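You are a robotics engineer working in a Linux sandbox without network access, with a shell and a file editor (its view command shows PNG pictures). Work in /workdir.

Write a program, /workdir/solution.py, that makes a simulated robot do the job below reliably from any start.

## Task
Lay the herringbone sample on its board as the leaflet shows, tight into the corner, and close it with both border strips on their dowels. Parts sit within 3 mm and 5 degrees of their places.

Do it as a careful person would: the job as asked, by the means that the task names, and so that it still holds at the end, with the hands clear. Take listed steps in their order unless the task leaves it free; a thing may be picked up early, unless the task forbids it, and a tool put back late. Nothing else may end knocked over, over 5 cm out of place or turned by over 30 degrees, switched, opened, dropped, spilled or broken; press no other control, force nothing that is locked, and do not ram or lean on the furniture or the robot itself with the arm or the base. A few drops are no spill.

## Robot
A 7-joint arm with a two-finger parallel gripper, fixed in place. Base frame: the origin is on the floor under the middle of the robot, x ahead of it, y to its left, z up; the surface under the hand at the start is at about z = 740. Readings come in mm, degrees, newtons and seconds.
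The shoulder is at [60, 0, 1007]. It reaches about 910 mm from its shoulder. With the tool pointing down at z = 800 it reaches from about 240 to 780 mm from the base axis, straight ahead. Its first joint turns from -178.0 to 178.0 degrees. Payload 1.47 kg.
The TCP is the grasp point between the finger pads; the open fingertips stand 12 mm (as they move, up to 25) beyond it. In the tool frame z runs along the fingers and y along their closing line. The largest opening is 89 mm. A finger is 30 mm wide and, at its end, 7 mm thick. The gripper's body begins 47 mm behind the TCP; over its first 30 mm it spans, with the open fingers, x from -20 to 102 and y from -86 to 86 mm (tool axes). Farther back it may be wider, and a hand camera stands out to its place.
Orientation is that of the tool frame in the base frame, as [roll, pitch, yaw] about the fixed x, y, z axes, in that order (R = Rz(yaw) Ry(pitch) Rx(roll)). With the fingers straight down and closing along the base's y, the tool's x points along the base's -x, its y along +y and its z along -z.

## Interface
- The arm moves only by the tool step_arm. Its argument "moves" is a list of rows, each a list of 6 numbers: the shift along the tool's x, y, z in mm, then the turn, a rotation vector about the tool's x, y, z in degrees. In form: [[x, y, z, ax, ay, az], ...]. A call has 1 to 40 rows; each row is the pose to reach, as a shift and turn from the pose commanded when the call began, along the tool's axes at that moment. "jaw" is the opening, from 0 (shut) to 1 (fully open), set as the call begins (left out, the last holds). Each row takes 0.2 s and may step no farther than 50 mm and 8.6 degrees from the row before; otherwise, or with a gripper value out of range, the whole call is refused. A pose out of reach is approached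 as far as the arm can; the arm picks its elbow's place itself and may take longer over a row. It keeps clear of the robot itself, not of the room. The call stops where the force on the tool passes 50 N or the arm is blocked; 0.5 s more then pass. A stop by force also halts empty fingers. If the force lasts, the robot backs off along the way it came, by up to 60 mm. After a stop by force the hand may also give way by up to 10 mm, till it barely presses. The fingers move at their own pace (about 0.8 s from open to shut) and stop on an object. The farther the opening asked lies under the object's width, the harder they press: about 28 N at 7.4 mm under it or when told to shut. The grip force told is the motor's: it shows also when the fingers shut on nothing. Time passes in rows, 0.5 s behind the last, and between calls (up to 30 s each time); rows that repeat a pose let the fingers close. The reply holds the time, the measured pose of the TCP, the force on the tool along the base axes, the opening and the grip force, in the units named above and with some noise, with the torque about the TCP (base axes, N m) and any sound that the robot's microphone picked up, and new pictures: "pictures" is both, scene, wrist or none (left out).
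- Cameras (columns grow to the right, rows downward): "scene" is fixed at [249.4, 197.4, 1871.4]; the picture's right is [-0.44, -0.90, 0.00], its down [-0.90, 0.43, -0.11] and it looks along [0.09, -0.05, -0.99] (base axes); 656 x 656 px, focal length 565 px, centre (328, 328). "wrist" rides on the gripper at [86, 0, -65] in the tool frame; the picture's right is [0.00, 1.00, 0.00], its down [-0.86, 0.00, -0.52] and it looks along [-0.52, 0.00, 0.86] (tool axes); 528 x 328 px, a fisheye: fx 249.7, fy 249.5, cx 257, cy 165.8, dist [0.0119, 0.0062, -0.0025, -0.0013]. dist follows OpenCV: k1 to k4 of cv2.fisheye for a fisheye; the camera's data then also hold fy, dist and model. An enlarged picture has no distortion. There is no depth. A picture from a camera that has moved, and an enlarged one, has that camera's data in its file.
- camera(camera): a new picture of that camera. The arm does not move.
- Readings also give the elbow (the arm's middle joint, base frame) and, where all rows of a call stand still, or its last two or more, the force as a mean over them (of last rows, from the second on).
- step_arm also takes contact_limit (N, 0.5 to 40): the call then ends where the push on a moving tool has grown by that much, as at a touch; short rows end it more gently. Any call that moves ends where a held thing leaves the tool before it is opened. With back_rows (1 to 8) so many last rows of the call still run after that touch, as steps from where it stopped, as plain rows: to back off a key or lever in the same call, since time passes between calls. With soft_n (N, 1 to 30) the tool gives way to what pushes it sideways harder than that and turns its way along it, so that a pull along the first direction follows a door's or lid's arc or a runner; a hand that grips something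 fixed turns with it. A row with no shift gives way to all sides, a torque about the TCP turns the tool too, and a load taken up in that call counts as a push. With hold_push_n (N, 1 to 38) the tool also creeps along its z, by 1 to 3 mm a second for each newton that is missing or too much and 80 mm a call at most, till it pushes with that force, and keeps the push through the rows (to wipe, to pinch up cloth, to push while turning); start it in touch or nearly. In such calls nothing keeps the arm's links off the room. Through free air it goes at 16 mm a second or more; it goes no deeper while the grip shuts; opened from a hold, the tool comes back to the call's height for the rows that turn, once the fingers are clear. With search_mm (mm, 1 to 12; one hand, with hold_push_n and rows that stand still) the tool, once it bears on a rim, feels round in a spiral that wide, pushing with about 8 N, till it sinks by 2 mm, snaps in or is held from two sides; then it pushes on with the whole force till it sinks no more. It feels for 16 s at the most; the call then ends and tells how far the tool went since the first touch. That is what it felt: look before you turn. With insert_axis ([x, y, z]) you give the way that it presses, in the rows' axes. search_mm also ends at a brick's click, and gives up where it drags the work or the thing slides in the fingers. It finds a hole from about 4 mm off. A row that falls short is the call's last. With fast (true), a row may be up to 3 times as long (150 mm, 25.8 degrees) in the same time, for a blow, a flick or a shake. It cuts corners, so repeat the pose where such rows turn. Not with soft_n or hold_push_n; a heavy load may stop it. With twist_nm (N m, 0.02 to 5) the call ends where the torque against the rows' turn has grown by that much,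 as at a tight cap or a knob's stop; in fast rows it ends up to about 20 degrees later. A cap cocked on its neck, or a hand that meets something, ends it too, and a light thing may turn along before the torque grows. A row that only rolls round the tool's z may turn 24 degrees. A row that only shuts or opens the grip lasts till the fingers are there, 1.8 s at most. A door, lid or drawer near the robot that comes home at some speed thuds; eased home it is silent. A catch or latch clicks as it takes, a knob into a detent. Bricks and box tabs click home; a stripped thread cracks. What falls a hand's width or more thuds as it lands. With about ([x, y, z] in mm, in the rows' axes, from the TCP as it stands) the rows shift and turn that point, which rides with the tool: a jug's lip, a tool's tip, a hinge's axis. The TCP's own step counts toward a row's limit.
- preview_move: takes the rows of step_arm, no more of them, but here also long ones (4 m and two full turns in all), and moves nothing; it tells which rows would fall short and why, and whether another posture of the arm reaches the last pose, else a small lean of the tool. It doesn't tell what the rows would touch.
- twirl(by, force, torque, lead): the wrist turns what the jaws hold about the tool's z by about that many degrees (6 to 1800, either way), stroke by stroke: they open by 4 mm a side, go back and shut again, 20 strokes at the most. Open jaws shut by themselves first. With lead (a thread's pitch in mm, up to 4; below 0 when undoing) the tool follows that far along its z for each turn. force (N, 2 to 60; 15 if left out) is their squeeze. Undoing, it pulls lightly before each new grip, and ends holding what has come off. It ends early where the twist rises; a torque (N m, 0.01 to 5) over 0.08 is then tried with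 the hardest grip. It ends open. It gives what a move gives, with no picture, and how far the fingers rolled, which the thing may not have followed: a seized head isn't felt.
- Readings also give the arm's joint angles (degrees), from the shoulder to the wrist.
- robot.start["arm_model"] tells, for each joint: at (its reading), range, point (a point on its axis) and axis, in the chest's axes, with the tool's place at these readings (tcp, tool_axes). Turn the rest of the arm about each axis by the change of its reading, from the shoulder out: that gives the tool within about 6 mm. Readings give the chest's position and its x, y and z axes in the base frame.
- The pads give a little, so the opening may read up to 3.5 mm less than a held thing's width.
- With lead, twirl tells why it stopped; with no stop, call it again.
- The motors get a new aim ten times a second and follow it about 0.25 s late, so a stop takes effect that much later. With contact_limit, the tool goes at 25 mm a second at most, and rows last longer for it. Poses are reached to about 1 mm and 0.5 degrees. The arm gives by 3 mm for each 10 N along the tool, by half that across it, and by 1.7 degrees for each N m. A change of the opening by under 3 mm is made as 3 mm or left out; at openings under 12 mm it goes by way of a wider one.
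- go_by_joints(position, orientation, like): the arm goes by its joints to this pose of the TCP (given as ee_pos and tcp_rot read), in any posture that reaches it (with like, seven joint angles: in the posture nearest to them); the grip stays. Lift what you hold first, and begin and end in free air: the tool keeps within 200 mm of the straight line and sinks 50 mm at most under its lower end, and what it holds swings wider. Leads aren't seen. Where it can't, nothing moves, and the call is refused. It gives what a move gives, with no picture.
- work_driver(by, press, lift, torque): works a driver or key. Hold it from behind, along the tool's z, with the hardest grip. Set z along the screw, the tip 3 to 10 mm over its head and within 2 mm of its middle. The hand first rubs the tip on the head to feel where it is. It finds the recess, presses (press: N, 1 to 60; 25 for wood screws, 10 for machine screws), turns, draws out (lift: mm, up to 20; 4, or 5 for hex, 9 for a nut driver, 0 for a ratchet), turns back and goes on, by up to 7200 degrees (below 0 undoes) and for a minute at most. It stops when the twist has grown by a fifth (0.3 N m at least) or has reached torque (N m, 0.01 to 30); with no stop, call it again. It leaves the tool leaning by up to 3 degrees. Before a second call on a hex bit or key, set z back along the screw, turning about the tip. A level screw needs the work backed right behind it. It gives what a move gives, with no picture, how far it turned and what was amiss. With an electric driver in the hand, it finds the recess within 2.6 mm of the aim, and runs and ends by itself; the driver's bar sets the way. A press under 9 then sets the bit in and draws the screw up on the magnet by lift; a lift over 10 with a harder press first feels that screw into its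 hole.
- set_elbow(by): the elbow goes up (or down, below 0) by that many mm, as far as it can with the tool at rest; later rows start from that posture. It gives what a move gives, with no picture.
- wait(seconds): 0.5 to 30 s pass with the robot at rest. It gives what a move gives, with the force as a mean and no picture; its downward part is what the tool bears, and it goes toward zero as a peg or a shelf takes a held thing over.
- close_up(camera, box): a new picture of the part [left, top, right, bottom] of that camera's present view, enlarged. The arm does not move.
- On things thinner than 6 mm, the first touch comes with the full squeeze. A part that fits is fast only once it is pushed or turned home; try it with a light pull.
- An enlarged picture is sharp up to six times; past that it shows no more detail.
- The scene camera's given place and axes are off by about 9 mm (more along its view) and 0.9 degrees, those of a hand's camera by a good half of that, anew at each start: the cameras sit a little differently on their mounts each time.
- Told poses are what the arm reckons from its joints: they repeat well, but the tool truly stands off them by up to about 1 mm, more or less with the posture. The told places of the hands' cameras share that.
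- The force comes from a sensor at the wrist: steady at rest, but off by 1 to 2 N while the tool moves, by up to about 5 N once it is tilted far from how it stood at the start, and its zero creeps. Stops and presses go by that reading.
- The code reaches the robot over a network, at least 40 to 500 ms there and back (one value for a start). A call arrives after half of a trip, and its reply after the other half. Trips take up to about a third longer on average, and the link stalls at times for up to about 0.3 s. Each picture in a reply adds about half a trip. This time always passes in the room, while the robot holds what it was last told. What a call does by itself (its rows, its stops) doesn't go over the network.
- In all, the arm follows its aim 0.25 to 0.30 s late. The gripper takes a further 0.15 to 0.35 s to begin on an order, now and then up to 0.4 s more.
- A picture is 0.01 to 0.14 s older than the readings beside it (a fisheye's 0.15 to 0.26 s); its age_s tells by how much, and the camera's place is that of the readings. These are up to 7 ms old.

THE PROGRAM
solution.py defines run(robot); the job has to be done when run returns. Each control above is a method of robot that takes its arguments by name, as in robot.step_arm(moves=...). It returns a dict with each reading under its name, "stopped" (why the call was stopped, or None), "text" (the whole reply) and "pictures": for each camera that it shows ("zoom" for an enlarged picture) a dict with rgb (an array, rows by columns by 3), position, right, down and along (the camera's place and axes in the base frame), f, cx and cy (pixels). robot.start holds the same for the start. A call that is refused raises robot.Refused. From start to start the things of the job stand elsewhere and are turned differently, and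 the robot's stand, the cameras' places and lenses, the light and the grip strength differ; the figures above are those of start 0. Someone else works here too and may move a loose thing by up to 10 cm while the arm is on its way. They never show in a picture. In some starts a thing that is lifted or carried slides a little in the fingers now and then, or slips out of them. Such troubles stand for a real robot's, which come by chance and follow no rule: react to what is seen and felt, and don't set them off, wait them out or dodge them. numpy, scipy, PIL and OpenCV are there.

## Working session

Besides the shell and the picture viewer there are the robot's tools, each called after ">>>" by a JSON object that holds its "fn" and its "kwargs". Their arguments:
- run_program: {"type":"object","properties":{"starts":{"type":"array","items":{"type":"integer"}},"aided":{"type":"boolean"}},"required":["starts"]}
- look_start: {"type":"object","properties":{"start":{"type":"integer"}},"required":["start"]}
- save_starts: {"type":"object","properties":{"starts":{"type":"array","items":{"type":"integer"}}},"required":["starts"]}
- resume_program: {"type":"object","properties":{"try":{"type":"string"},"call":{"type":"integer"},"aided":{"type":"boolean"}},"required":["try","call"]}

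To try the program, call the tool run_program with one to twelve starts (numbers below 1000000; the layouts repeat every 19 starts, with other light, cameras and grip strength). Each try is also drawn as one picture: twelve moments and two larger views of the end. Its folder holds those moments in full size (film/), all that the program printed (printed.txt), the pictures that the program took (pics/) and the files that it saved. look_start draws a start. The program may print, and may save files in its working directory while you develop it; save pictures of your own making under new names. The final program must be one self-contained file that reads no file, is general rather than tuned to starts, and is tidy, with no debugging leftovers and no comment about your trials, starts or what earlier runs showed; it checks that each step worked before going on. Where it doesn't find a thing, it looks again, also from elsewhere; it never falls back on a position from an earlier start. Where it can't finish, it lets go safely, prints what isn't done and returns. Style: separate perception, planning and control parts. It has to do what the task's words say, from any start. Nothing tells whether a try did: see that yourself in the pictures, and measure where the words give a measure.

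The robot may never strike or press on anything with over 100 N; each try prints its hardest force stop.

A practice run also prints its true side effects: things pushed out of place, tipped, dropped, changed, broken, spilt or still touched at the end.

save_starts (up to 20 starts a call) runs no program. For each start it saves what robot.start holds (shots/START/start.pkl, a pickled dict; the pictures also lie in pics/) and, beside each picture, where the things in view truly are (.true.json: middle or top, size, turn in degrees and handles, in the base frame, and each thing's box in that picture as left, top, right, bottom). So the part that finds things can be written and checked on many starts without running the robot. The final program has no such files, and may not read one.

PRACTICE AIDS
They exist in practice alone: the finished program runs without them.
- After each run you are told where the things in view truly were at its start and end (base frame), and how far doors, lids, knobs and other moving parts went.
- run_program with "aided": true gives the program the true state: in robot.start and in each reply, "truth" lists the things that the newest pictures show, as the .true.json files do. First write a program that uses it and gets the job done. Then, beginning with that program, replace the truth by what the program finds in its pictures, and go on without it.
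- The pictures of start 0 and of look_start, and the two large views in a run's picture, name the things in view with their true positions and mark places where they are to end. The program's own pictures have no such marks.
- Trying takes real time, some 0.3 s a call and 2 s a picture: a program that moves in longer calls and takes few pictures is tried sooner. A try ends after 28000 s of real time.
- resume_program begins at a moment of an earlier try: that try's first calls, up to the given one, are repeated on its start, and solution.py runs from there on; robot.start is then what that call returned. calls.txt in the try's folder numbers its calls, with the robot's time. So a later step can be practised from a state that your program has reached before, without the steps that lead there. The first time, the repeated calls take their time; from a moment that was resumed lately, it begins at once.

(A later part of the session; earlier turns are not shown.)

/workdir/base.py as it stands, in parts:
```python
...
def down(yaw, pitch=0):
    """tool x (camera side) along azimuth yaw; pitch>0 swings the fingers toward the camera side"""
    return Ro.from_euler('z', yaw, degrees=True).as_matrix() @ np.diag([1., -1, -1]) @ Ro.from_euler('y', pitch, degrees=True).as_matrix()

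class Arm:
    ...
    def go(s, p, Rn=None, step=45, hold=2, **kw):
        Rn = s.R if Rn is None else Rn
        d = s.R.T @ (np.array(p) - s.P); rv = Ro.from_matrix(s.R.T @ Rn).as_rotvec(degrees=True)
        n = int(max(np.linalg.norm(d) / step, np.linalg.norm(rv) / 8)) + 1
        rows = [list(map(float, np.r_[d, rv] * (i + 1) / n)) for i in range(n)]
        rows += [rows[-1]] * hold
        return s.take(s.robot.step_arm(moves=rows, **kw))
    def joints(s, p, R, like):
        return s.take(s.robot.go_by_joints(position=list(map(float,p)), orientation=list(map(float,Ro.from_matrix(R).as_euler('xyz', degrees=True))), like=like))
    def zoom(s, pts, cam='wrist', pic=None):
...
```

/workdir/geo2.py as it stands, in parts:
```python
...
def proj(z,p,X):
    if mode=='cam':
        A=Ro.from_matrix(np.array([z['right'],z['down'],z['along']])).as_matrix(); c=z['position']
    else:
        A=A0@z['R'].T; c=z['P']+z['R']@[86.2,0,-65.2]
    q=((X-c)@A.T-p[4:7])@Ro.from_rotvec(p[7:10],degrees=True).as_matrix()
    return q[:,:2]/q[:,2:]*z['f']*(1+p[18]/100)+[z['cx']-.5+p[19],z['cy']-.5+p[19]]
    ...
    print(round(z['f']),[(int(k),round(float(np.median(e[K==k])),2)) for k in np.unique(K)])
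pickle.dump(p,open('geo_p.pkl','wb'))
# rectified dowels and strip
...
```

View /workdir/v/a.png

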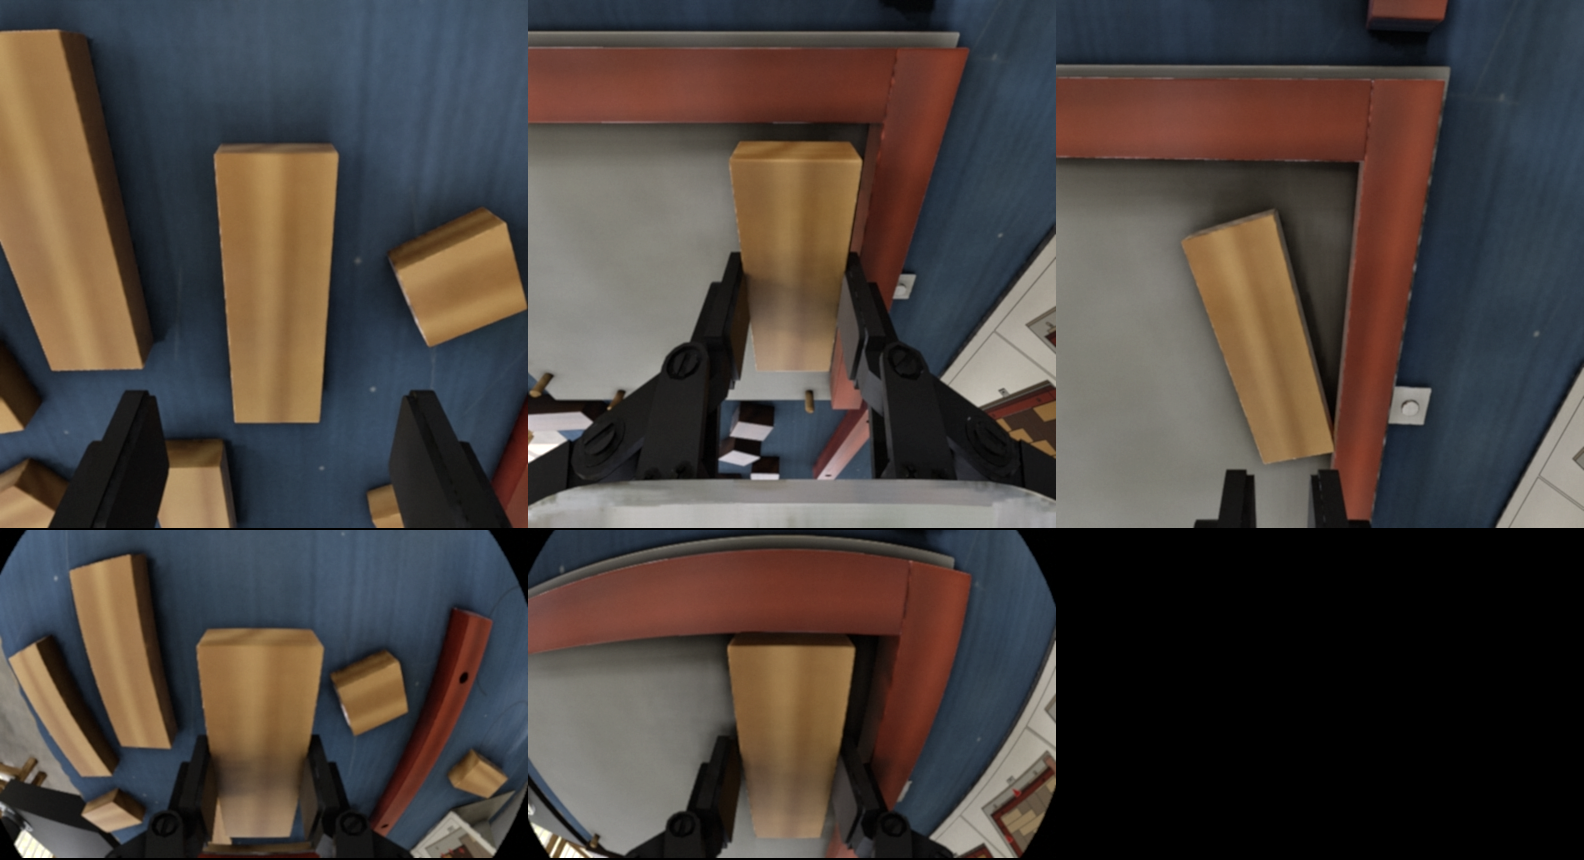

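```bash
cd /workdir
cat > geo3.py <<'E'
import numpy as np, pickle, cv2, sys
from scipy.spatial.transform import Rotation as Ro
from scipy.optimize import least_squares
from scipy.ndimage import map_coordinates
out=pickle.load(open('runs/005_start10/explore.pkl','rb'));p=pickle.load(open('geo_p.pkl','rb'))
print([t for t in out[12]['truth'] if 'strip' in t['name']])
def proj(z,X):
    A=Ro.from_matrix(np.array([z['right'],z['down'],z['along']])).as_matrix(); c=z['position']
    q=((X-c)@A.T-p[4:7])@Ro.from_rotvec(p[7:10],degrees=True).as_matrix()
    return q[:,:2]/q[:,2:]*z['f']+[z['cx']-.5,z['cy']-.5]
def world(L):
    a=np.radians(p[3]); U=np.array([np.sin(a),-np.cos(a),0]);V=np.array([-np.cos(a),-np.sin(a),0])
    return p[:3]+L[:,:1]*U+L[:,1:2]*V+L[:,2:]*[0,0,1]
def rect(z,u,v,h,r,s,circ,ang=0):
    g=np.arange(-r,r+s/2,s);U,V=np.meshgrid(g,g);c,sn=np.cos(ang),np.sin(ang);U,V=u+c*U-sn*V,v+sn*U+c*V
    X=world(np.c_[U.ravel(),V.ravel(),U.ravel()*0+h])
    uv=proj(z,X).astype(np.float32).reshape(len(g),len(g),2)
    if uv.min()<-20 or uv.max()>547: return None
    im=cv2.remap(z['rgb'],uv[...,0],uv[...,1],cv2.INTER_CUBIC)
    for k in circ: cv2.circle(im,(len(g)//2,len(g)//2),int(k/s),(0,255,0))
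    return im
l=[]
for u,v in ((41.5,253.6),(224,253.6),(253.6,18),(253.6,199.7)):
    l+=[x for x in (rect(z,u,v,15.5,8,.06,[2.5]) for z in out[:6]) if x is not None]
print(len(l))
row=np.hstack(l[:6])
# strip edges fit
q=np.array([200.4+188,525.4-556,10.,24,264,6.6,41,41,4.5]) # u v ang w L h  holeA holeB r
def pts(q,k,t):
    u,v,a,w,L,h,e1,e2,r=q;a=np.radians(a)
    S=np.array([[[-L/2,-w/2],[L/2,-w/2]],[[-L/2,w/2],[L/2,w/2]],[[-L/2,-w/2],[-L/2,w/2]],[[L/2,-w/2],[L/2,w/2]]])
    kk=np.minimum(k,3);P=S[kk,0]+(S[kk,1]-S[kk,0])*t[:,None]
    C=np.c_[np.cos(t*6.283),np.sin(t*6.283)]*r
    P=np.where((k==4)[:,None],C+[-L/2+e1,0],P);P=np.where((k==5)[:,None],C+[L/2-e2,0],P)
    return world(np.c_[u+P[:,0]*np.cos(a)-P[:,1]*np.sin(a),v+P[:,0]*np.sin(a)+P[:,1]*np.cos(a),P[:,0]*0+h])
for z in out: z['g']=cv2.GaussianBlur(z['rgb'].astype(np.float32),(0,0),.8)
for rng in (4,3,2,1.5,1.2,1.2):
    obs=[]
    for z in out[6:12]:
        K=np.repeat(range(6),[40,40,8,8,16,16]);T=np.concatenate([np.linspace(.05,.95,n) for n in [40,40,8,8,16,16]]);X=pts(q,K,T)
        uv=proj(z,X);d=proj(z,pts(q,K,T+.001))-uv;d/=np.linalg.norm(d,axis=1)[:,None];n=d[:,::-1]*[1,-1]
        sc=z['f']/((X-z['position'])@z['along']);ok=(uv>12).all(1)&(uv<516).all(1)&(sc>0)
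        K,T,uv,n,d,sc=K[ok],T[ok],uv[ok],n[ok],d[ok],sc[ok]
        o=np.linspace(-1,1,41)[None]*rng*sc[:,None]
        def prof(o): return np.stack([map_coordinates(z['g'][...,c],[uv[:,1:]+n[:,1:]*o,uv[:,:1]+n[:,:1]*o],order=1,mode='nearest') for c in range(3)],-1)
        g=np.linalg.norm(prof(o+.7)-prof(o-.7),axis=2);j=g.argmax(1);ok=(j>1)&(j<39)&(g.max(1)>8)
        w=np.clip(g-.7*g.max(1)[:,None],0,None);off=(w*o).sum(1)/np.maximum(w.sum(1),1e-9)
        obs.append((z,K[ok],T[ok],(uv+n*off[:,None])[ok],n[ok],sc[ok]))
    qk=q.copy()
    r=least_squares(lambda q:np.concatenate([((proj(z,pts(q,K,T))-uv)*n).sum(1)/sc for z,K,T,uv,n,sc in obs]+[(q-qk)/30]),q,loss='cauchy',f_scale=.3);q=r.x
print(np.round(q,2),np.median(abs(r.fun)))
a=np.radians(q[2]);l=[]
for e in (-q[4]/2+q[6],q[4]/2-q[7]):
    l+=[x for x in (rect(z,q[0]+e*np.cos(a),q[1]+e*np.sin(a),q[5],16,.12,[q[8]],a) for z in out[6:12]) if x is not None][:3]
l+=[l[0]*0]*6
cv2.imwrite('v/a.png',cv2.convertScaleAbs(np.vstack([row,np.hstack(l[:6])[:,:row.shape[1]]])[...,::-1],alpha=1.4))
E
python3 geo3.py
```

```text
[]
6
[389.27 -31.17   9.65  24.24 264.     7.43  41.93  42.19   4.27] 0.09595242483580335
```

View /workdir/v/a.png

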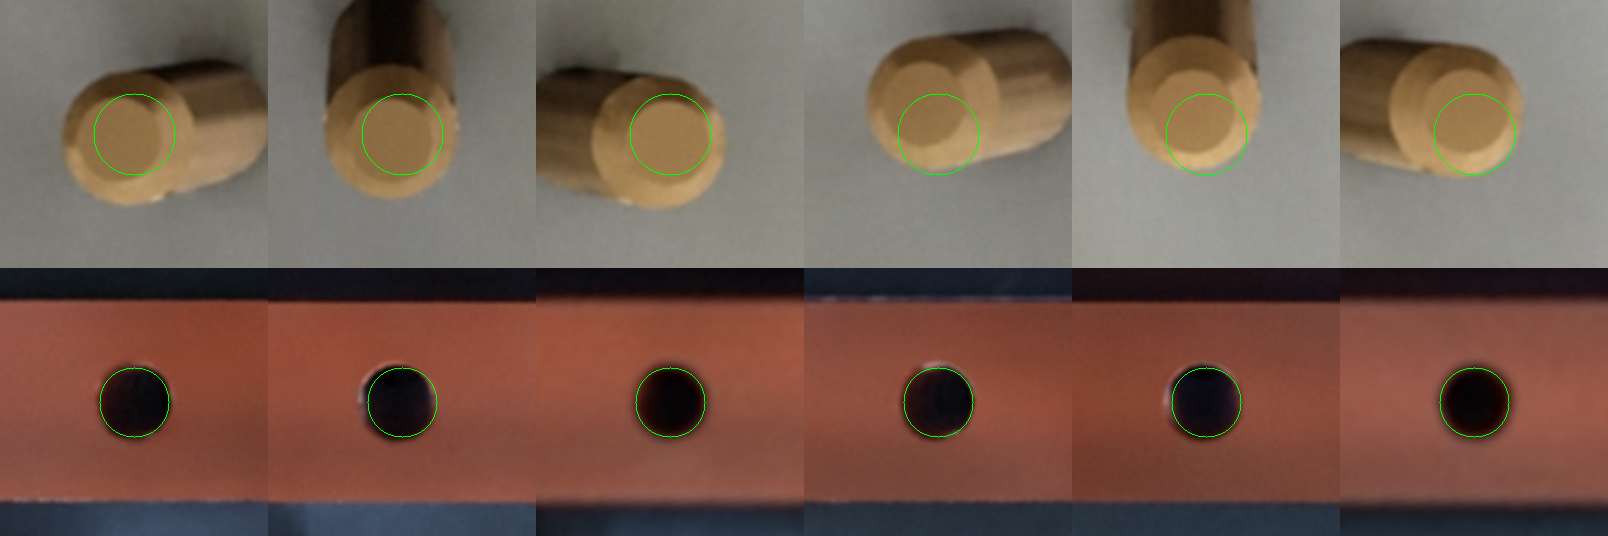

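>>> {"fn": "save_starts", "kwargs": {"starts": [100,101,102,103,104,105,106,107,108,109,110,111,112,113,114,115,116,117,118]}}

```text
shots/100: start.pkl, pics/000_scene.true.json, pics/000_wrist.true.json
shots/101: start.pkl, pics/000_scene.true.json, pics/000_wrist.true.json
shots/102: start.pkl, pics/000_scene.true.json, pics/000_wrist.true.json
shots/103: start.pkl, pics/000_scene.true.json, pics/000_wrist.true.json
shots/104: start.pkl, pics/000_scene.true.json, pics/000_wrist.true.json
shots/105: start.pkl, pics/000_scene.true.json, pics/000_wrist.true.json
shots/106: start.pkl, pics/000_scene.true.json, pics/000_wrist.true.json
shots/107: start.pkl, pics/000_scene.true.json, pics/000_wrist.true.json
shots/108: start.pkl, pics/000_scene.true.json, pics/000_wrist.true.json
shots/109: start.pkl, pics/000_scene.true.json, pics/000_wrist.true.json
shots/110: start.pkl, pics/000_scene.true.json, pics/000_wrist.true.json
shots/111: start.pkl, pics/000_scene.true.json, pics/000_wrist.true.json
shots/112: start.pkl, pics/000_scene.true.json, pics/000_wrist.true.json
shots/113: start.pkl, pics/000_scene.true.json, pics/000_wrist.true.json
shots/114: start.pkl, pics/000_scene.true.json, pics/000_wrist.true.json
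shots/115: start.pkl, pics/000_scene.true.json, pics/000_wrist.true.json
shots/116: start.pkl, pics/000_scene.true.json, pics/000_wrist.true.json
shots/117: start.pkl, pics/000_scene.true.json, pics/000_wrist.true.json
shots/118: start.pkl, pics/000_scene.true.json, pics/000_wrist.true.json
```

```bash
cd /workdir
cat > col.py <<'E'
import numpy as np,pickle,json,cv2
ims=[]
for s in list(range(19))+list(range(100,119)):
    d=pickle.load(open(f'shots/{s}/start.pkl','rb'));w=d['pictures']['wrist'];T=json.load(open(f'shots/{s}/pics/000_wrist.true.json'))['things']
    ims.append(cv2.resize(w['rgb'],(330,205),interpolation=cv2.INTER_AREA))
ims+=[ims[0]*0]*4
cv2.imwrite('v/a.png',np.vstack([np.hstack(ims[i:i+6]) for i in range(0,42,6)])[...,::-1])
E
python3 col.py
```

```text
(no output)
```

View /workdir/v/a.png

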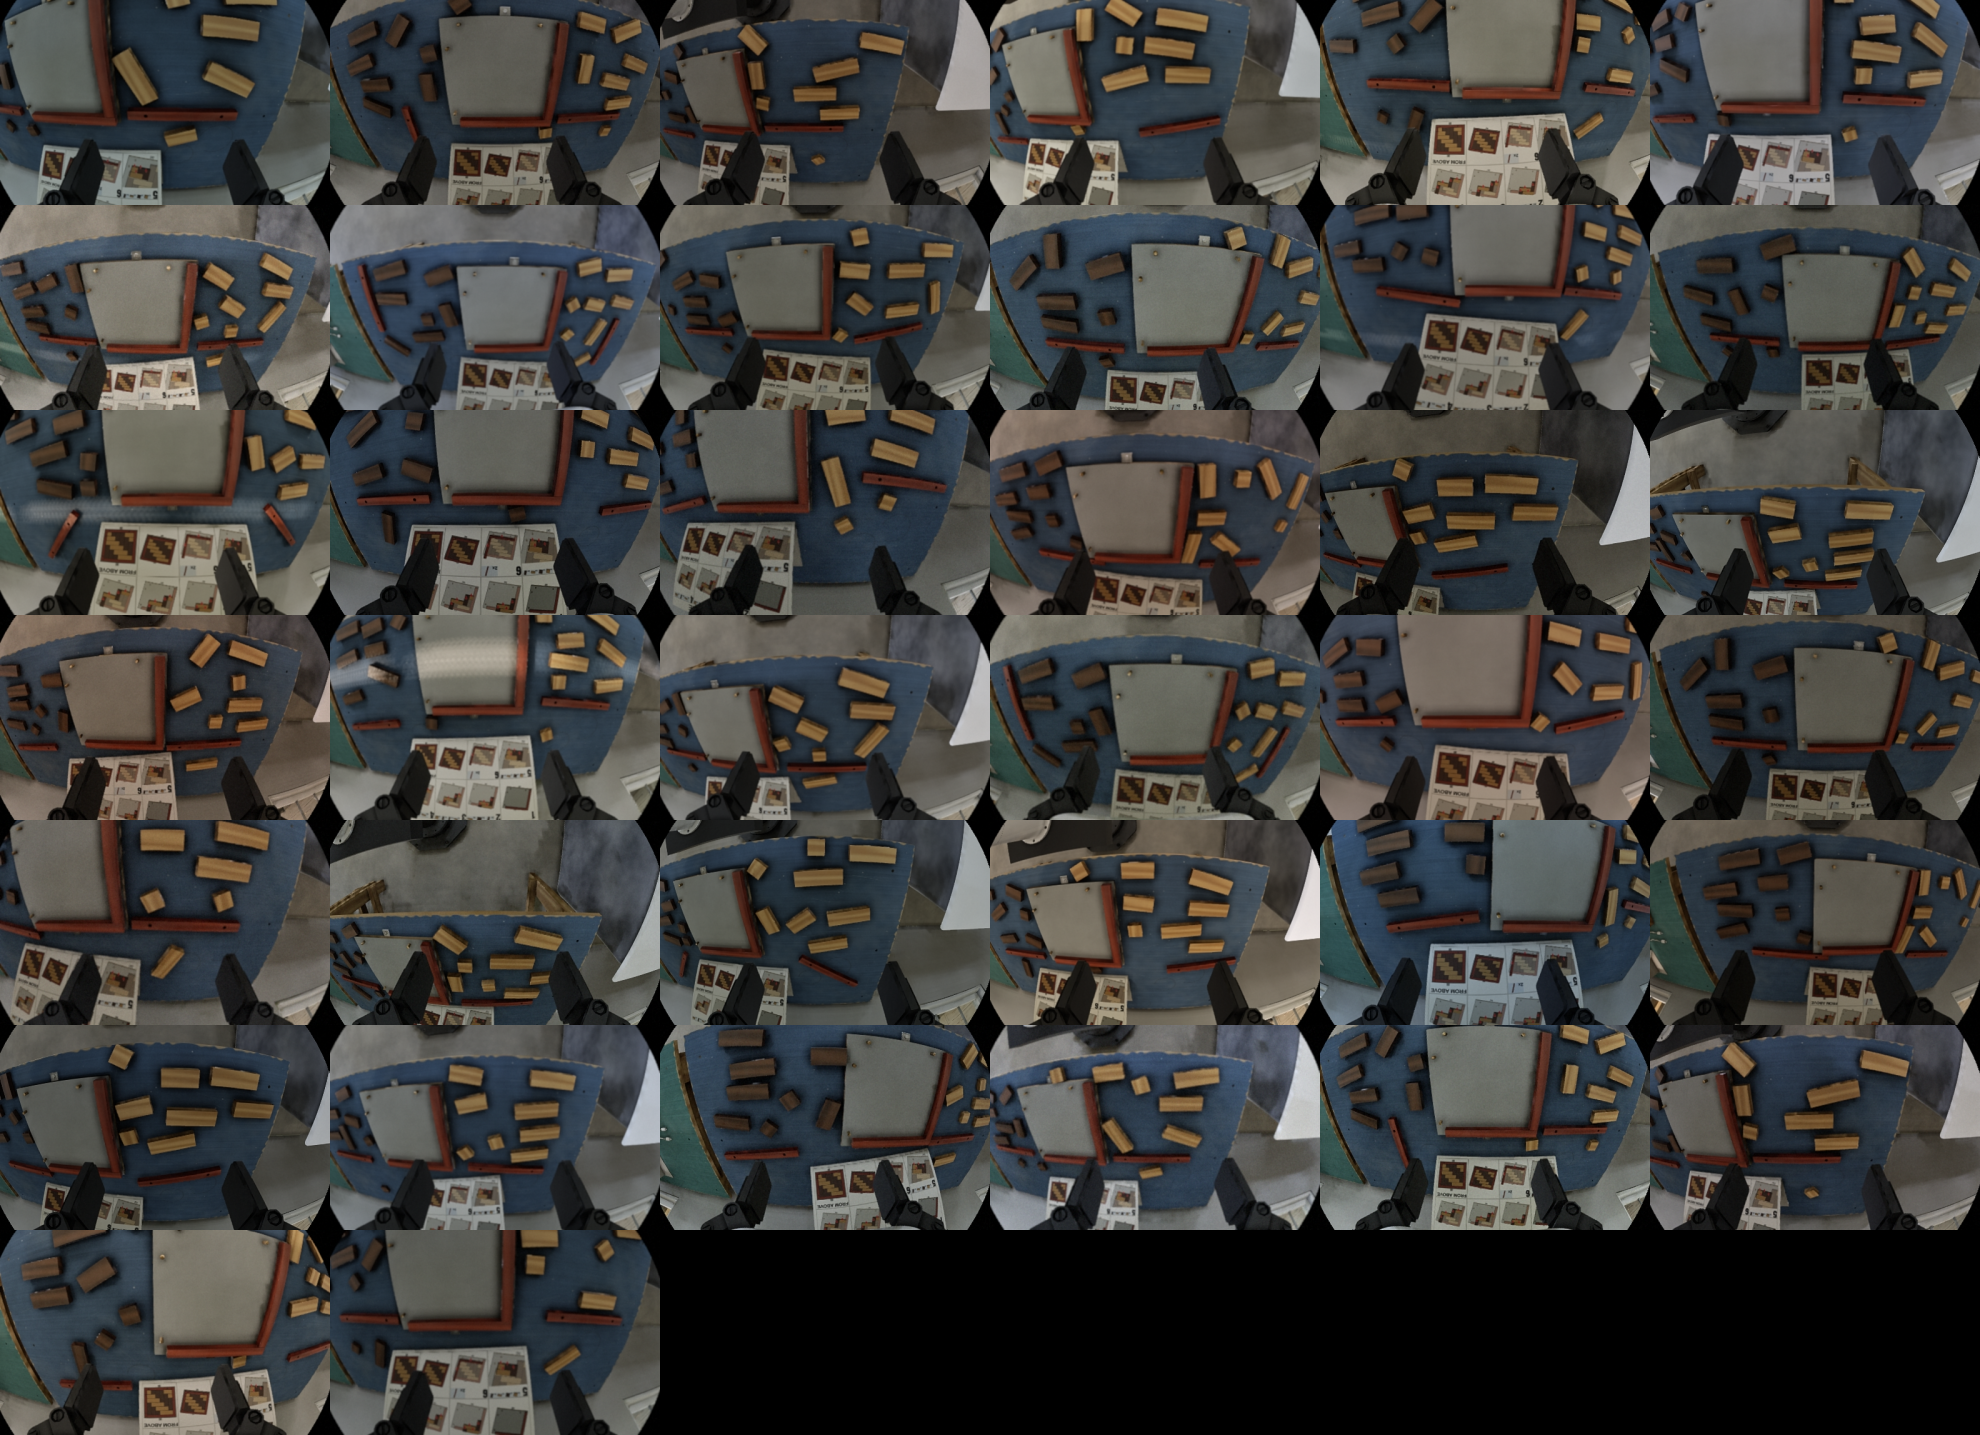

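```bash
cd /workdir; cat base.py > solution.py; cat >> solution.py <<'E'

def box(c, h):
    return [[c[0]+a*h, c[1]+b*h, c[2]] for a in (-1,1) for b in (-1,1)]
def run(robot):
    a = Arm(robot); out = []; truth={}
    def pose(c,yaw,pitch,d):
        R=down(yaw,pitch); return np.array(c)-R@[-.517,0,.856]*d-R@[86,0,-65],R
    def shot(tag,pts=None):
        if pts is None:
            r=robot.close_up(camera='wrist',box=[100,0,428,328]); z=dict(r['pictures']['zoom']); z.update(P=a.P,R=a.R,truth=r.get('truth'))
        else: z=a.zoom(pts)
        z.update(tag=tag,w=a.r['gripper_width'],q=a.r['joint angles']); out.append(z)
        for t in z['truth'] or []: truth[(t['name'],tuple(t['centre']))]=t
    p,R=pose([460,140,740],0,25,400)
    a.joints(p,R,[20,-30,0,140,0,60,20])
    for y in (420,140,-140,-420):
        a.go(*pose([460,y,740],0,25,400),hold=3); shot('survey')
    for yaw in (-90,0,90):
        a.go(*pose([400,50,760],yaw,10,340),hold=3); shot('board',box([400,50,760],190))
    a.go(*pose([330,80,760],90,0,220),hold=3); shot('close',box([330,80,760],130))
    a.go(*pose([370,-50,760],0,0,220),hold=3); shot('close',box([370,-50,760],130))
    T=[t for t in truth.values() if t['centre'][0]<560]
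    T=[t for t in T if 'walnut' in t['name']][:2]+[t for t in T if 'strip' in t['name']][:1]
    for t in T:
        c=np.array(t['centre'])+[0,0,10];az=np.degrees(np.arctan2(c[1],c[0]-60));yaw=(t['yaw']-az+90)%180-90+az
        a.go(c+[0,0,120],down(0));a.go(c+[0,0,75],down(yaw),jaw=.65,hold=3);shot('hover',box(c,85));a.go(c+[0,0,120],down(0))
    pickle.dump(dict(views=out,truth=list(truth.values())), open('data.pkl', 'wb'))
E
```

```text
(no output)
```

>>> {"fn": "run_program", "kwargs": {"starts": [100,101,102,103,104,105,106,107,108,12], "aided": true}}

```text
start 100: the program ran to its end; ended at 53 s after 27 calls; force stops 0; side effects: none; picture: runs/007_start100/film.png
truly, at the start (base frame, mm): long oak block middle [298.0, 355.0, 749.0], turned -107.0 degrees; square walnut block middle [315.0, -215.0, 749.0], turned 144.0 degrees; long walnut block middle [290.0, -432.0, 749.0], turned -89.0 degrees; long oak block middle [393.0, 410.0, 749.0], turned -109.0 degrees; square oak block middle [690.0, 221.0, 749.0], turned 22.0 degrees; short walnut block middle [312.0, -312.0, 749.0], turned -84.0 degrees; long walnut block middle [384.0, -457.0, 749.0], turned -84.0 degrees; long oak block middle [442.0, 254.0, 749.0], turned -92.0 degrees; short oak block middle [380.0, 249.0, 749.0], turned -78.0 degrees; long walnut block middle [466.0, -299.0, 749.0], turned 64.0 degrees; long walnut block middle [528.0, -481.0, 749.0], turned -83.0 degrees; long oak block middle [499.0, 424.0, 749.0], turned 101.0 degrees; short walnut block middle [382.0, -313.0, 749.0], turned -90.0 degrees; short oak block middle [301.0, 165.0, 749.0], turned 6.0 degrees; square walnut block middle [638.0, -158.0, 749.0], turned 172.0 degrees; square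 oak block middle [503.0, 228.0, 749.0], turned 4.0 degrees
truly, at the end (base frame, mm): long oak block middle [298.0, 355.0, 749.0], turned -107.0 degrees; square walnut block middle [315.0, -215.0, 749.0], turned 144.0 degrees; long walnut block middle [290.0, -432.0, 749.0], turned -89.0 degrees; long oak block middle [393.0, 410.0, 749.0], turned -109.0 degrees; square oak block middle [690.0, 221.0, 749.0], turned 22.0 degrees; short walnut block middle [312.0, -312.0, 749.0], turned -84.0 degrees; long walnut block middle [384.0, -457.0, 749.0], turned -84.0 degrees; long oak block middle [442.0, 254.0, 749.0], turned -92.0 degrees; short oak block middle [380.0, 249.0, 749.0], turned -78.0 degrees; long walnut block middle [466.0, -299.0, 749.0], turned 64.0 degrees; long walnut block middle [528.0, -481.0, 749.0], turned -83.0 degrees; long oak block middle [499.0, 424.0, 749.0], turned 101.0 degrees; short walnut block middle [382.0, -313.0, 749.0], turned -90.0 degrees; square walnut block middle [638.0, -158.0, 749.0], turned 172.0 degrees; square oak block middle [503.0, 228.0, 749.0], turned 4.0 degrees; cherry border strip middle [650.0, -419.0, 749.0], turned 94.0 degrees

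start 101: the program ran to its end; ended at 46 s after 27 calls; force stops 0; side effects: none; picture: runs/007_start101/film.png
truly, at the start (base frame, mm): long oak block middle [450.0, 425.0, 749.0], turned -104.0 degrees; square walnut block middle [603.0, -190.0, 749.0], turned 63.0 degrees; long walnut block middle [434.0, -404.0, 749.0], turned -92.0 degrees; long oak block middle [524.0, 458.0, 749.0], turned -93.0 degrees; square oak block middle [677.0, 319.0, 749.0], turned 94.0 degrees; short walnut block middle [492.0, -143.0, 749.0], turned 5.0 degrees; long walnut block middle [518.0, -374.0, 749.0], turned -79.0 degrees; long oak block middle [625.0, 472.0, 749.0], turned -30.0 degrees; short oak block middle [493.0, 237.0, 749.0], turned -117.0 degrees; long walnut block middle [600.0, -366.0, 749.0], turned -85.0 degrees; long walnut block middle [670.0, -379.0, 749.0], turned -96.0 degrees; long oak block middle [814.0, 321.0, 749.0], turned 107.0 degrees; short walnut block middle [499.0, -250.0, 749.0], turned 107.0 degrees; short oak block middle [585.0, 298.0, 749.0], turned 62.0 degrees; square walnut block middle [814.0, -268.0, 749.0], turned -70.0 degrees; square oak block middle [635.0, 209.0, 749.0], turned -69.0 degrees
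truly, at the end (base frame, mm): long oak block middle [450.0, 425.0, 749.0], turned -104.0 degrees; square walnut block middle [603.0, -190.0, 749.0], turned 63.0 degrees; long walnut block middle [434.0, -404.0, 749.0], turned -92.0 degrees; long oak block middle [524.0, 458.0, 749.0], turned -93.0 degrees; square oak block middle [677.0, 319.0, 749.0], turned 94.0 degrees; short walnut block middle [492.0, -143.0, 749.0], turned 5.0 degrees; long walnut block middle [518.0, -374.0, 749.0], turned -79.0 degrees; long oak block middle [625.0, 472.0, 749.0], turned -30.0 degrees; short oak block middle [493.0, 237.0, 749.0], turned -117.0 degrees; long walnut block middle [600.0, -366.0, 749.0], turned -85.0 degrees; long walnut block middle [670.0, -379.0, 749.0], turned -96.0 degrees; long oak block middle [814.0, 321.0, 749.0], turned 107.0 degrees; short walnut block middle [499.0, -250.0, 749.0], turned 107.0 degrees; short oak block middle [585.0, 298.0, 749.0], turned 62.0 degrees; square walnut block middle [814.0, -268.0, 749.0], turned -70.0 degrees; square oak block middle [635.0, 209.0, 749.0], turned -69.0 degrees

start 102: the program ran to its end; ended at 49 s after 27 calls; force stops 0; side effects: none; picture: runs/007_start102/film.png
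truly, at the start (base frame, mm): long oak block middle [405.0, 391.0, 749.0], turned 98.0 degrees; square walnut block middle [571.0, -236.0, 749.0], turned 94.0 degrees; long walnut block middle [398.0, -332.0, 749.0], turned -82.0 degrees; long oak block middle [509.0, 457.0, 749.0], turned -97.0 degrees; square oak block middle [519.0, 226.0, 749.0], turned -142.0 degrees; short walnut block middle [554.0, -162.0, 749.0], turned 12.0 degrees; long walnut block middle [491.0, -353.0, 749.0], turned -93.0 degrees; long oak block middle [645.0, 372.0, 749.0], turned -16.0 degrees; short oak block middle [392.0, 256.0, 749.0], turned -71.0 degrees; long walnut block middle [708.0, -415.0, 749.0], turned -130.0 degrees; long walnut block middle [645.0, -253.0, 749.0], turned -83.0 degrees; long oak block middle [816.0, 358.0, 749.0], turned 130.0 degrees; short walnut block middle [426.0, -172.0, 749.0], turned -73.0 degrees; short oak block middle [519.0, 316.0, 749.0], turned -98.0 degrees; square walnut block middle [734.0, -244.0, 749.0], turned -54.0 degrees; square oak block middle [643.0, 240.0, 749.0], turned 53.0 degrees
truly, at the end (base frame, mm): long oak block middle [405.0, 391.0, 749.0], turned 98.0 degrees; square walnut block middle [571.0, -236.0, 749.0], turned 94.0 degrees; long walnut block middle [398.0, -332.0, 749.0], turned -82.0 degrees; long oak block middle [509.0, 457.0, 749.0], turned -97.0 degrees; square oak block middle [519.0, 226.0, 749.0], turned -142.0 degrees; short walnut block middle [554.0, -162.0, 749.0], turned 12.0 degrees; long walnut block middle [491.0, -353.0, 749.0], turned -93.0 degrees; long oak block middle [645.0, 372.0, 749.0], turned -16.0 degrees; short oak block middle [392.0, 256.0, 749.0], turned -71.0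 degrees; long walnut block middle [708.0, -415.0, 749.0], turned -130.0 degrees; long walnut block middle [645.0, -253.0, 749.0], turned -83.0 degrees; long oak block middle [816.0, 358.0, 749.0], turned 130.0 degrees; short walnut block middle [426.0, -172.0, 749.0], turned -73.0 degrees; short oak block middle [519.0, 316.0, 749.0], turned -98.0 degrees; square walnut block middle [734.0, -244.0, 749.0], turned -54.0 degrees; square oak block middle [643.0, 240.0, 749.0], turned 53.0 degrees

start 103: the program ran to its end; ended at 45 s after 27 calls; force stops 0; side effects: none; picture: runs/007_start103/film.png
truly, at the start (base frame, mm): long oak block middle [339.0, 398.0, 749.0], turned -82.0 degrees; square walnut block middle [544.0, -589.0, 749.0], turned -26.0 degrees; long walnut block middle [336.0, -568.0, 749.0], turned -68.0 degrees; long oak block middle [414.0, 293.0, 749.0], turned -84.0 degrees; square oak block middle [333.0, 142.0, 749.0], turned 105.0 degrees; short walnut block middle [437.0, -306.0, 749.0], turned -103.0 degrees; long walnut block middle [426.0, -441.0, 749.0], turned -76.0 degrees; long oak block middle [501.0, 435.0, 749.0], turned 23.0 degrees; short oak block middle [526.0, 160.0, 749.0], turned 54.0 degrees; long walnut block middle [509.0, -410.0, 749.0], turned -93.0 degrees; long walnut block middle [586.0, -435.0, 749.0], turned -92.0 degrees; long oak block middle [549.0, 311.0, 749.0], turned -83.0 degrees; short walnut block middle [583.0, -281.0, 749.0], turned -71.0 degrees; short oak block middle [424.0, 135.0, 749.0], turned 87.0 degrees; square walnut block middle [732.0, -344.0, 749.0], turned 42.0 degrees; square oak block middle [646.0, 108.0, 749.0], turned -32.0 degrees
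truly, at the end (base frame, mm): long oak block middle [339.0, 398.0, 749.0], turned -82.0 degrees; square walnut block middle [544.0, -589.0, 749.0], turned -26.0 degrees; long walnut block middle [336.0, -568.0, 749.0], turned -68.0 degrees; long oak block middle [414.0, 293.0, 749.0], turned -84.0 degrees; square oak block middle [333.0, 142.0, 749.0], turned 105.0 degrees; short walnut block middle [437.0, -306.0, 749.0], turned -103.0 degrees; long walnut block middle [426.0, -441.0, 749.0], turned -76.0 degrees; long oak block middle [501.0, 435.0, 749.0], turned 23.0 degrees; short oak block middle [526.0, 160.0, 749.0], turned 54.0 degrees; long walnut block middle [509.0, -410.0, 749.0], turned -93.0 degrees; long walnut block middle [586.0, -435.0, 749.0], turned -92.0 degrees; long oak block middle [549.0, 311.0, 749.0], turned -83.0 degrees; short walnut block middle [583.0, -281.0, 749.0], turned -71.0 degrees; short oak block middle [424.0, 135.0, 749.0], turned 87.0 degrees; square walnut block middle [732.0, -344.0, 749.0], turned 42.0 degrees; square oak block middle [646.0, 108.0, 749.0], turned -32.0 degrees

start 104: the program ran to its end; ended at 48 s after 27 calls; force stops 0; side effects: none; picture: runs/007_start104/film.png
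truly, at the start (base frame, mm): long oak block middle [409.0, 537.0, 749.0], turned -90.0 degrees; square walnut block middle [752.0, -220.0, 749.0], turned 112.0 degrees; long walnut block middle [448.0, -415.0, 749.0], turned -61.0 degrees; long oak block middle [413.0, 346.0, 749.0], turned -70.0 degrees; square oak block middle [659.0, 218.0, 749.0], turned 83.0 degrees; short walnut block middle [449.0, -178.0, 749.0], turned 104.0 degrees; long walnut block middle [790.0, -347.0, 749.0], turned -14.0 degrees; long oak block middle [511.0, 464.0, 749.0], turned -93.0 degrees; short oak block middle [386.0, 242.0, 749.0], turned 172.0 degrees; long walnut block middle [533.0, -326.0, 749.0], turned -91.0 degrees; long walnut block middle [605.0, -340.0, 749.0], turned -97.0 degrees; long oak block middle [640.0, 448.0, 749.0], turned -84.0 degrees; short walnut block middle [403.0, -302.0, 749.0], turned 174.0 degrees; short oak block middle [608.0, 308.0, 749.0], turned -32.0 degrees; square walnut block middle [579.0, -190.0, 749.0], turned -170.0 degrees; square oak block middle [378.0, 99.0, 749.0], turned -62.0 degrees
truly, at the end (base frame, mm): long oak block middle [409.0, 537.0, 749.0], turned -90.0 degrees; square walnut block middle [752.0, -220.0, 749.0], turned 112.0 degrees; long walnut block middle [448.0, -415.0, 749.0], turned -61.0 degrees; long oak block middle [413.0, 346.0, 749.0], turned -70.0 degrees; square oak block middle [659.0, 218.0, 749.0], turned 83.0 degrees; short walnut block middle [449.0, -178.0, 749.0], turned 104.0 degrees; long walnut block middle [790.0, -347.0, 749.0], turned -14.0 degrees; long oak block middle [511.0, 464.0, 749.0], turned -93.0 degrees; short oak block middle [386.0, 242.0, 749.0], turned 172.0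 degrees; long walnut block middle [533.0, -326.0, 749.0], turned -91.0 degrees; long walnut block middle [605.0, -340.0, 749.0], turned -97.0 degrees; long oak block middle [640.0, 448.0, 749.0], turned -84.0 degrees; short walnut block middle [403.0, -302.0, 749.0], turned 174.0 degrees; short oak block middle [608.0, 308.0, 749.0], turned -32.0 degrees; square walnut block middle [579.0, -190.0, 749.0], turned -170.0 degrees; square oak block middle [378.0, 99.0, 749.0], turned -62.0 degrees

start 105: the program ran to its end; ended at 50 s after 27 calls; force stops 0; side effects: none; picture: runs/007_start105/film.png
truly, at the start (base frame, mm): long oak block middle [254.0, 437.0, 749.0], turned -81.0 degrees; square walnut block middle [446.0, -126.0, 749.0], turned -110.0 degrees; long walnut block middle [239.0, -338.0, 749.0], turned -99.0 degrees; long oak block middle [328.0, 475.0, 749.0], turned -91.0 degrees; square oak block middle [476.0, 448.0, 749.0], turned -154.0 degrees; short walnut block middle [244.0, -103.0, 749.0], turned 7.0 degrees; long walnut block middle [307.0, -287.0, 749.0], turned -92.0 degrees; long oak block middle [405.0, 440.0, 749.0], turned -92.0 degrees; short oak block middle [239.0, 303.0, 749.0], turned 32.0 degrees; long walnut block middle [387.0, -407.0, 749.0], turned 88.0 degrees; long walnut block middle [449.0, -330.0, 749.0], turned -94.0 degrees; long oak block middle [668.0, 325.0, 749.0], turned -28.0 degrees; short walnut block middle [324.0, -165.0, 749.0], turned -91.0 degrees; short oak block middle [352.0, 311.0, 749.0], turned -90.0 degrees; square walnut block middle [424.0, -210.0, 749.0], turned -37.0 degrees; square oak block middle [479.0, 291.0, 749.0], turned 25.0 degrees
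truly, at the end (base frame, mm): long oak block middle [254.0, 437.0, 749.0], turned -81.0 degrees; square walnut block middle [446.0, -126.0, 749.0], turned -110.0 degrees; long walnut block middle [239.0, -338.0, 749.0], turned -99.0 degrees; long oak block middle [328.0, 475.0, 749.0], turned -91.0 degrees; square oak block middle [476.0, 448.0, 749.0], turned -154.0 degrees; short walnut block middle [244.0, -103.0, 749.0], turned 7.0 degrees; long walnut block middle [307.0, -287.0, 749.0], turned -92.0 degrees; long oak block middle [405.0, 440.0, 749.0], turned -92.0 degrees; short oak block middle [239.0, 303.0, 749.0], turned 32.0 degrees; long walnut block middle [387.0, -407.0, 749.0], turned 88.0 degrees; long walnut block middle [449.0, -330.0, 749.0], turned -94.0 degrees; long oak block middle [668.0, 325.0, 749.0], turned -28.0 degrees; short walnut block middle [324.0, -165.0, 749.0], turned -91.0 degrees; short oak block middle [352.0, 311.0, 749.0], turned -90.0 degrees; square walnut block middle [424.0, -210.0, 749.0], turned -37.0 degrees; square oak block middle [479.0, 291.0, 749.0], turned 25.0 degrees

start 106: the program ran to its end; ended at 50 s after 27 calls; force stops 0; side effects: none; picture: runs/007_start106/film.png
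truly, at the start (base frame, mm): long oak block middle [402.0, 497.0, 749.0], turned -105.0 degrees; square walnut block middle [506.0, -110.0, 749.0], turned -115.0 degrees; long walnut block middle [505.0, -353.0, 749.0], turned -106.0 degrees; long oak block middle [480.0, 436.0, 749.0], turned 88.0 degrees; square oak block middle [496.0, 306.0, 749.0], turned -92.0 degrees; short walnut block middle [386.0, -78.0, 749.0], turned 107.0 degrees; long walnut block middle [776.0, -291.0, 749.0], turned -139.0 degrees; long oak block middle [556.0, 559.0, 749.0], turned 92.0 degrees; short oak block middle [406.0, 277.0, 749.0], turned 48.0 degrees; long walnut block middle [418.0, -262.0, 749.0], turned -94.0 degrees; long walnut block middle [608.0, -318.0, 749.0], turned -102.0 degrees; long oak block middle [640.0, 483.0, 749.0], turned -95.0 degrees; short walnut block middle [531.0, -208.0, 749.0], turned 13.0 degrees; short oak block middle [578.0, 266.0, 749.0], turned 1.0 degrees; square walnut block middle [730.0, -132.0, 749.0], turned -173.0 degrees; square oak block middle [589.0, 371.0, 749.0], turned -82.0 degrees
truly, at the end (base frame, mm): long oak block middle [402.0, 497.0, 749.0], turned -105.0 degrees; square walnut block middle [506.0, -110.0, 749.0], turned -115.0 degrees; long walnut block middle [505.0, -353.0, 749.0], turned -106.0 degrees; long oak block middle [480.0, 436.0, 749.0], turned 88.0 degrees; square oak block middle [496.0, 306.0, 749.0], turned -92.0 degrees; short walnut block middle [386.0, -78.0, 749.0], turned 107.0 degrees; long walnut block middle [776.0, -291.0, 749.0], turned -139.0 degrees; long oak block middle [556.0, 559.0, 749.0], turned 92.0 degrees; short oak block middle [406.0, 277.0, 749.0], turned 48.0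 degrees; long walnut block middle [418.0, -262.0, 749.0], turned -94.0 degrees; long walnut block middle [608.0, -318.0, 749.0], turned -102.0 degrees; long oak block middle [640.0, 483.0, 749.0], turned -95.0 degrees; short walnut block middle [531.0, -208.0, 749.0], turned 13.0 degrees; short oak block middle [578.0, 266.0, 749.0], turned 1.0 degrees; square walnut block middle [730.0, -132.0, 749.0], turned -173.0 degrees; square oak block middle [589.0, 371.0, 749.0], turned -82.0 degrees

start 107: the program ran to its end; ended at 47 s after 27 calls; force stops 0; side effects: none; picture: runs/007_start107/film.png
truly, at the start (base frame, mm): long oak block middle [229.0, 505.0, 749.0], turned -89.0 degrees; square walnut block middle [441.0, -162.0, 749.0], turned -13.0 degrees; long walnut block middle [253.0, -435.0, 749.0], turned -102.0 degrees; long oak block middle [293.0, 371.0, 749.0], turned -87.0 degrees; square oak block middle [218.0, 367.0, 749.0], turned 88.0 degrees; short walnut block middle [254.0, -212.0, 749.0], turned -107.0 degrees; long walnut block middle [324.0, -374.0, 749.0], turned -89.0 degrees; long oak block middle [403.0, 455.0, 749.0], turned -80.0 degrees; short oak block middle [418.0, 320.0, 749.0], turned 126.0 degrees; long walnut block middle [407.0, -279.0, 749.0], turned -85.0 degrees; long walnut block middle [501.0, -283.0, 749.0], turned -104.0 degrees; long oak block middle [504.0, 399.0, 749.0], turned -79.0 degrees; short walnut block middle [342.0, -203.0, 749.0], turned -86.0 degrees; short oak block middle [416.0, 224.0, 749.0], turned 20.0 degrees; square walnut block middle [506.0, -175.0, 749.0], turned 86.0 degrees; square oak block middle [263.0, 216.0, 749.0], turned -42.0 degrees
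truly, at the end (base frame, mm): long oak block middle [229.0, 505.0, 749.0], turned -89.0 degrees; square walnut block middle [441.0, -162.0, 749.0], turned -13.0 degrees; long walnut block middle [253.0, -435.0, 749.0], turned -102.0 degrees; long oak block middle [293.0, 371.0, 749.0], turned -87.0 degrees; square oak block middle [218.0, 367.0, 749.0], turned 88.0 degrees; short walnut block middle [254.0, -212.0, 749.0], turned -107.0 degrees; long walnut block middle [324.0, -374.0, 749.0], turned -89.0 degrees; long oak block middle [403.0, 455.0, 749.0], turned -80.0 degrees; short oak block middle [418.0, 320.0, 749.0], turned 126.0 degrees; long walnut block middle [407.0, -279.0, 749.0], turned -85.0 degrees; long walnut block middle [501.0, -283.0, 749.0], turned -104.0 degrees; short walnut block middle [342.0, -203.0, 749.0], turned -86.0 degrees; square oak block middle [263.0, 216.0, 749.0], turned -42.0 degrees; cherry border strip middle [674.0, -330.0, 749.0], turned -44.0 degrees; cherry border strip middle [642.0, 413.0, 749.0], turned 53.0 degrees

start 108: the program ran to its end; ended at 52 s after 27 calls; force stops 0; side effects: none; picture: runs/007_start108/film.png
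truly, at the start (base frame, mm): long oak block middle [254.0, 482.0, 749.0], turned -102.0 degrees; square walnut block middle [346.0, -116.0, 749.0], turned 74.0 degrees; long walnut block middle [243.0, -337.0, 749.0], turned 77.0 degrees; long oak block middle [333.0, 488.0, 749.0], turned -91.0 degrees; square oak block middle [223.0, 140.0, 749.0], turned -66.0 degrees; short walnut block middle [261.0, -136.0, 749.0], turned -114.0 degrees; long walnut block middle [332.0, -282.0, 749.0], turned -68.0 degrees; long oak block middle [405.0, 415.0, 749.0], turned -84.0 degrees; short oak block middle [229.0, 292.0, 749.0], turned -90.0 degrees; long walnut block middle [639.0, -274.0, 749.0], turned 162.0 degrees; long walnut block middle [459.0, -291.0, 749.0], turned -83.0 degrees; long oak block middle [469.0, 507.0, 749.0], turned -89.0 degrees; short walnut block middle [463.0, -126.0, 749.0], turned -113.0 degrees; short oak block middle [319.0, 292.0, 749.0], turned -96.0 degrees; square walnut block middle [582.0, 118.0, 749.0], turned -74.0 degrees; square oak block middle [404.0, 279.0, 749.0], turned 3.0 degrees
truly, at the end (base frame, mm): long oak block middle [254.0, 482.0, 749.0], turned -102.0 degrees; square walnut block middle [346.0, -116.0, 749.0], turned 74.0 degrees; long walnut block middle [243.0, -337.0, 749.0], turned 77.0 degrees; long oak block middle [333.0, 488.0, 749.0], turned -91.0 degrees; square oak block middle [223.0, 140.0, 749.0], turned -66.0 degrees; short walnut block middle [261.0, -136.0, 749.0], turned -114.0 degrees; long walnut block middle [332.0, -282.0, 749.0], turned -68.0 degrees; long oak block middle [405.0, 415.0, 749.0], turned -84.0 degrees; short oak block middle [229.0, 292.0, 749.0], turned -90.0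 degrees; long walnut block middle [639.0, -274.0, 749.0], turned 162.0 degrees; long walnut block middle [459.0, -291.0, 749.0], turned -83.0 degrees; long oak block middle [469.0, 507.0, 749.0], turned -89.0 degrees; short walnut block middle [463.0, -126.0, 749.0], turned -113.0 degrees; short oak block middle [319.0, 292.0, 749.0], turned -96.0 degrees; square walnut block middle [582.0, 118.0, 749.0], turned -74.0 degrees; square oak block middle [404.0, 279.0, 749.0], turned 3.0 degrees

start 12: the program ran to its end; ended at 48 s after 27 calls; force stops 0; side effects: none; picture: runs/007_start12/film.png
truly, at the start (base frame, mm): long oak block middle [229.0, 505.0, 749.0], turned -89.0 degrees; square walnut block middle [441.0, -162.0, 749.0], turned -13.0 degrees; long walnut block middle [253.0, -435.0, 749.0], turned -102.0 degrees; long oak block middle [293.0, 371.0, 749.0], turned -87.0 degrees; square oak block middle [218.0, 367.0, 749.0], turned 88.0 degrees; short walnut block middle [254.0, -212.0, 749.0], turned -107.0 degrees; long walnut block middle [324.0, -374.0, 749.0], turned -89.0 degrees; long oak block middle [403.0, 455.0, 749.0], turned -80.0 degrees; short oak block middle [418.0, 320.0, 749.0], turned 126.0 degrees; long walnut block middle [407.0, -279.0, 749.0], turned -85.0 degrees; long walnut block middle [501.0, -283.0, 749.0], turned -104.0 degrees; long oak block middle [504.0, 399.0, 749.0], turned -79.0 degrees; short walnut block middle [342.0, -203.0, 749.0], turned -86.0 degrees; short oak block middle [416.0, 224.0, 749.0], turned 20.0 degrees; square walnut block middle [506.0, -175.0, 749.0], turned 86.0 degrees; square oak block middle [263.0, 216.0, 749.0], turned -42.0 degrees
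truly, at the end (base frame, mm): long oak block middle [229.0, 505.0, 749.0], turned -89.0 degrees; square walnut block middle [441.0, -162.0, 749.0], turned -13.0 degrees; long walnut block middle [253.0, -435.0, 749.0], turned -102.0 degrees; long oak block middle [293.0, 371.0, 749.0], turned -87.0 degrees; square oak block middle [218.0, 367.0, 749.0], turned 88.0 degrees; short walnut block middle [254.0, -212.0, 749.0], turned -107.0 degrees; long walnut block middle [324.0, -374.0, 749.0], turned -89.0 degrees; long oak block middle [403.0, 455.0, 749.0], turned -80.0 degrees; short oak block middle [418.0, 320.0, 749.0], turned 126.0 degrees; long walnut block middle [407.0, -279.0, 749.0], turned -85.0 degrees; long walnut block middle [501.0, -283.0, 749.0], turned -104.0 degrees; long oak block middle [504.0, 399.0, 749.0], turned -79.0 degrees; short walnut block middle [342.0, -203.0, 749.0], turned -86.0 degrees; square oak block middle [263.0, 216.0, 749.0], turned -42.0 degrees; cherry border strip middle [674.0, -330.0, 749.0], turned -44.0 degrees; cherry border strip middle [642.0, 413.0, 749.0], turned 53.0 degrees
```

```bash
cd /workdir
python3 - <<'E'
import json,numpy as np,pickle,cv2
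for i in range(19):
    T=json.load(open(f'shots/{i}/pics/000_scene.true.json'))['things'];o=[]
    for t in T:
        x,y,_=t['centre'];r=np.hypot(x-60,y);az=np.degrees(np.arctan2(y,x-60));al=abs((t['yaw']-az+90)%180-90)
        if r>700 or r<235:o.append(f"{t['name'][:2]} r{r:.0f} a{al:.0f}")
    print(i,o)
rows=[]
for s in (100,102,108):
    d=pickle.load(open(f'runs/007_start{s}/data.pkl','rb'))['views']
    rows.append(np.hstack([cv2.resize(d[k]['rgb'],(400,400),interpolation=cv2.INTER_AREA) for k in (0,1,3,5,9)]))
cv2.imwrite('v/a.png',np.vstack(rows)[...,::-1])
E
```

```text
0 ['sq r232 a10']
1 ['sq r224 a40', 'sq r734 a51']
2 ['sq r167 a46', 'sq r762 a2']
3 []
4 ['sh r228 a41', 'lo r703 a76']
5 []
6 ['lo r736 a70', 'lo r718 a64', 'lo r819 a84', 'sq r800 a50']
7 ['lo r769 a83', 'lo r836 a75', 'sq r717 a34']
8 ['sq r762 a25', 'sq r755 a69']
9 ['sq r726 a50', 'lo r808 a11', 'lo r733 a58']
10 ['sh r211 a36']
11 ['lo r773 a63', 'lo r747 a44', 'lo r755 a45']
12 []
13 ['sq r215 a73']
14 ['sq r187 a88']
15 ['sq r751 a60']
16 ['lo r738 a53']
17 ['sq r859 a72', 'lo r701 a52', 'lo r749 a58']
18 ['lo r714 a71']
```

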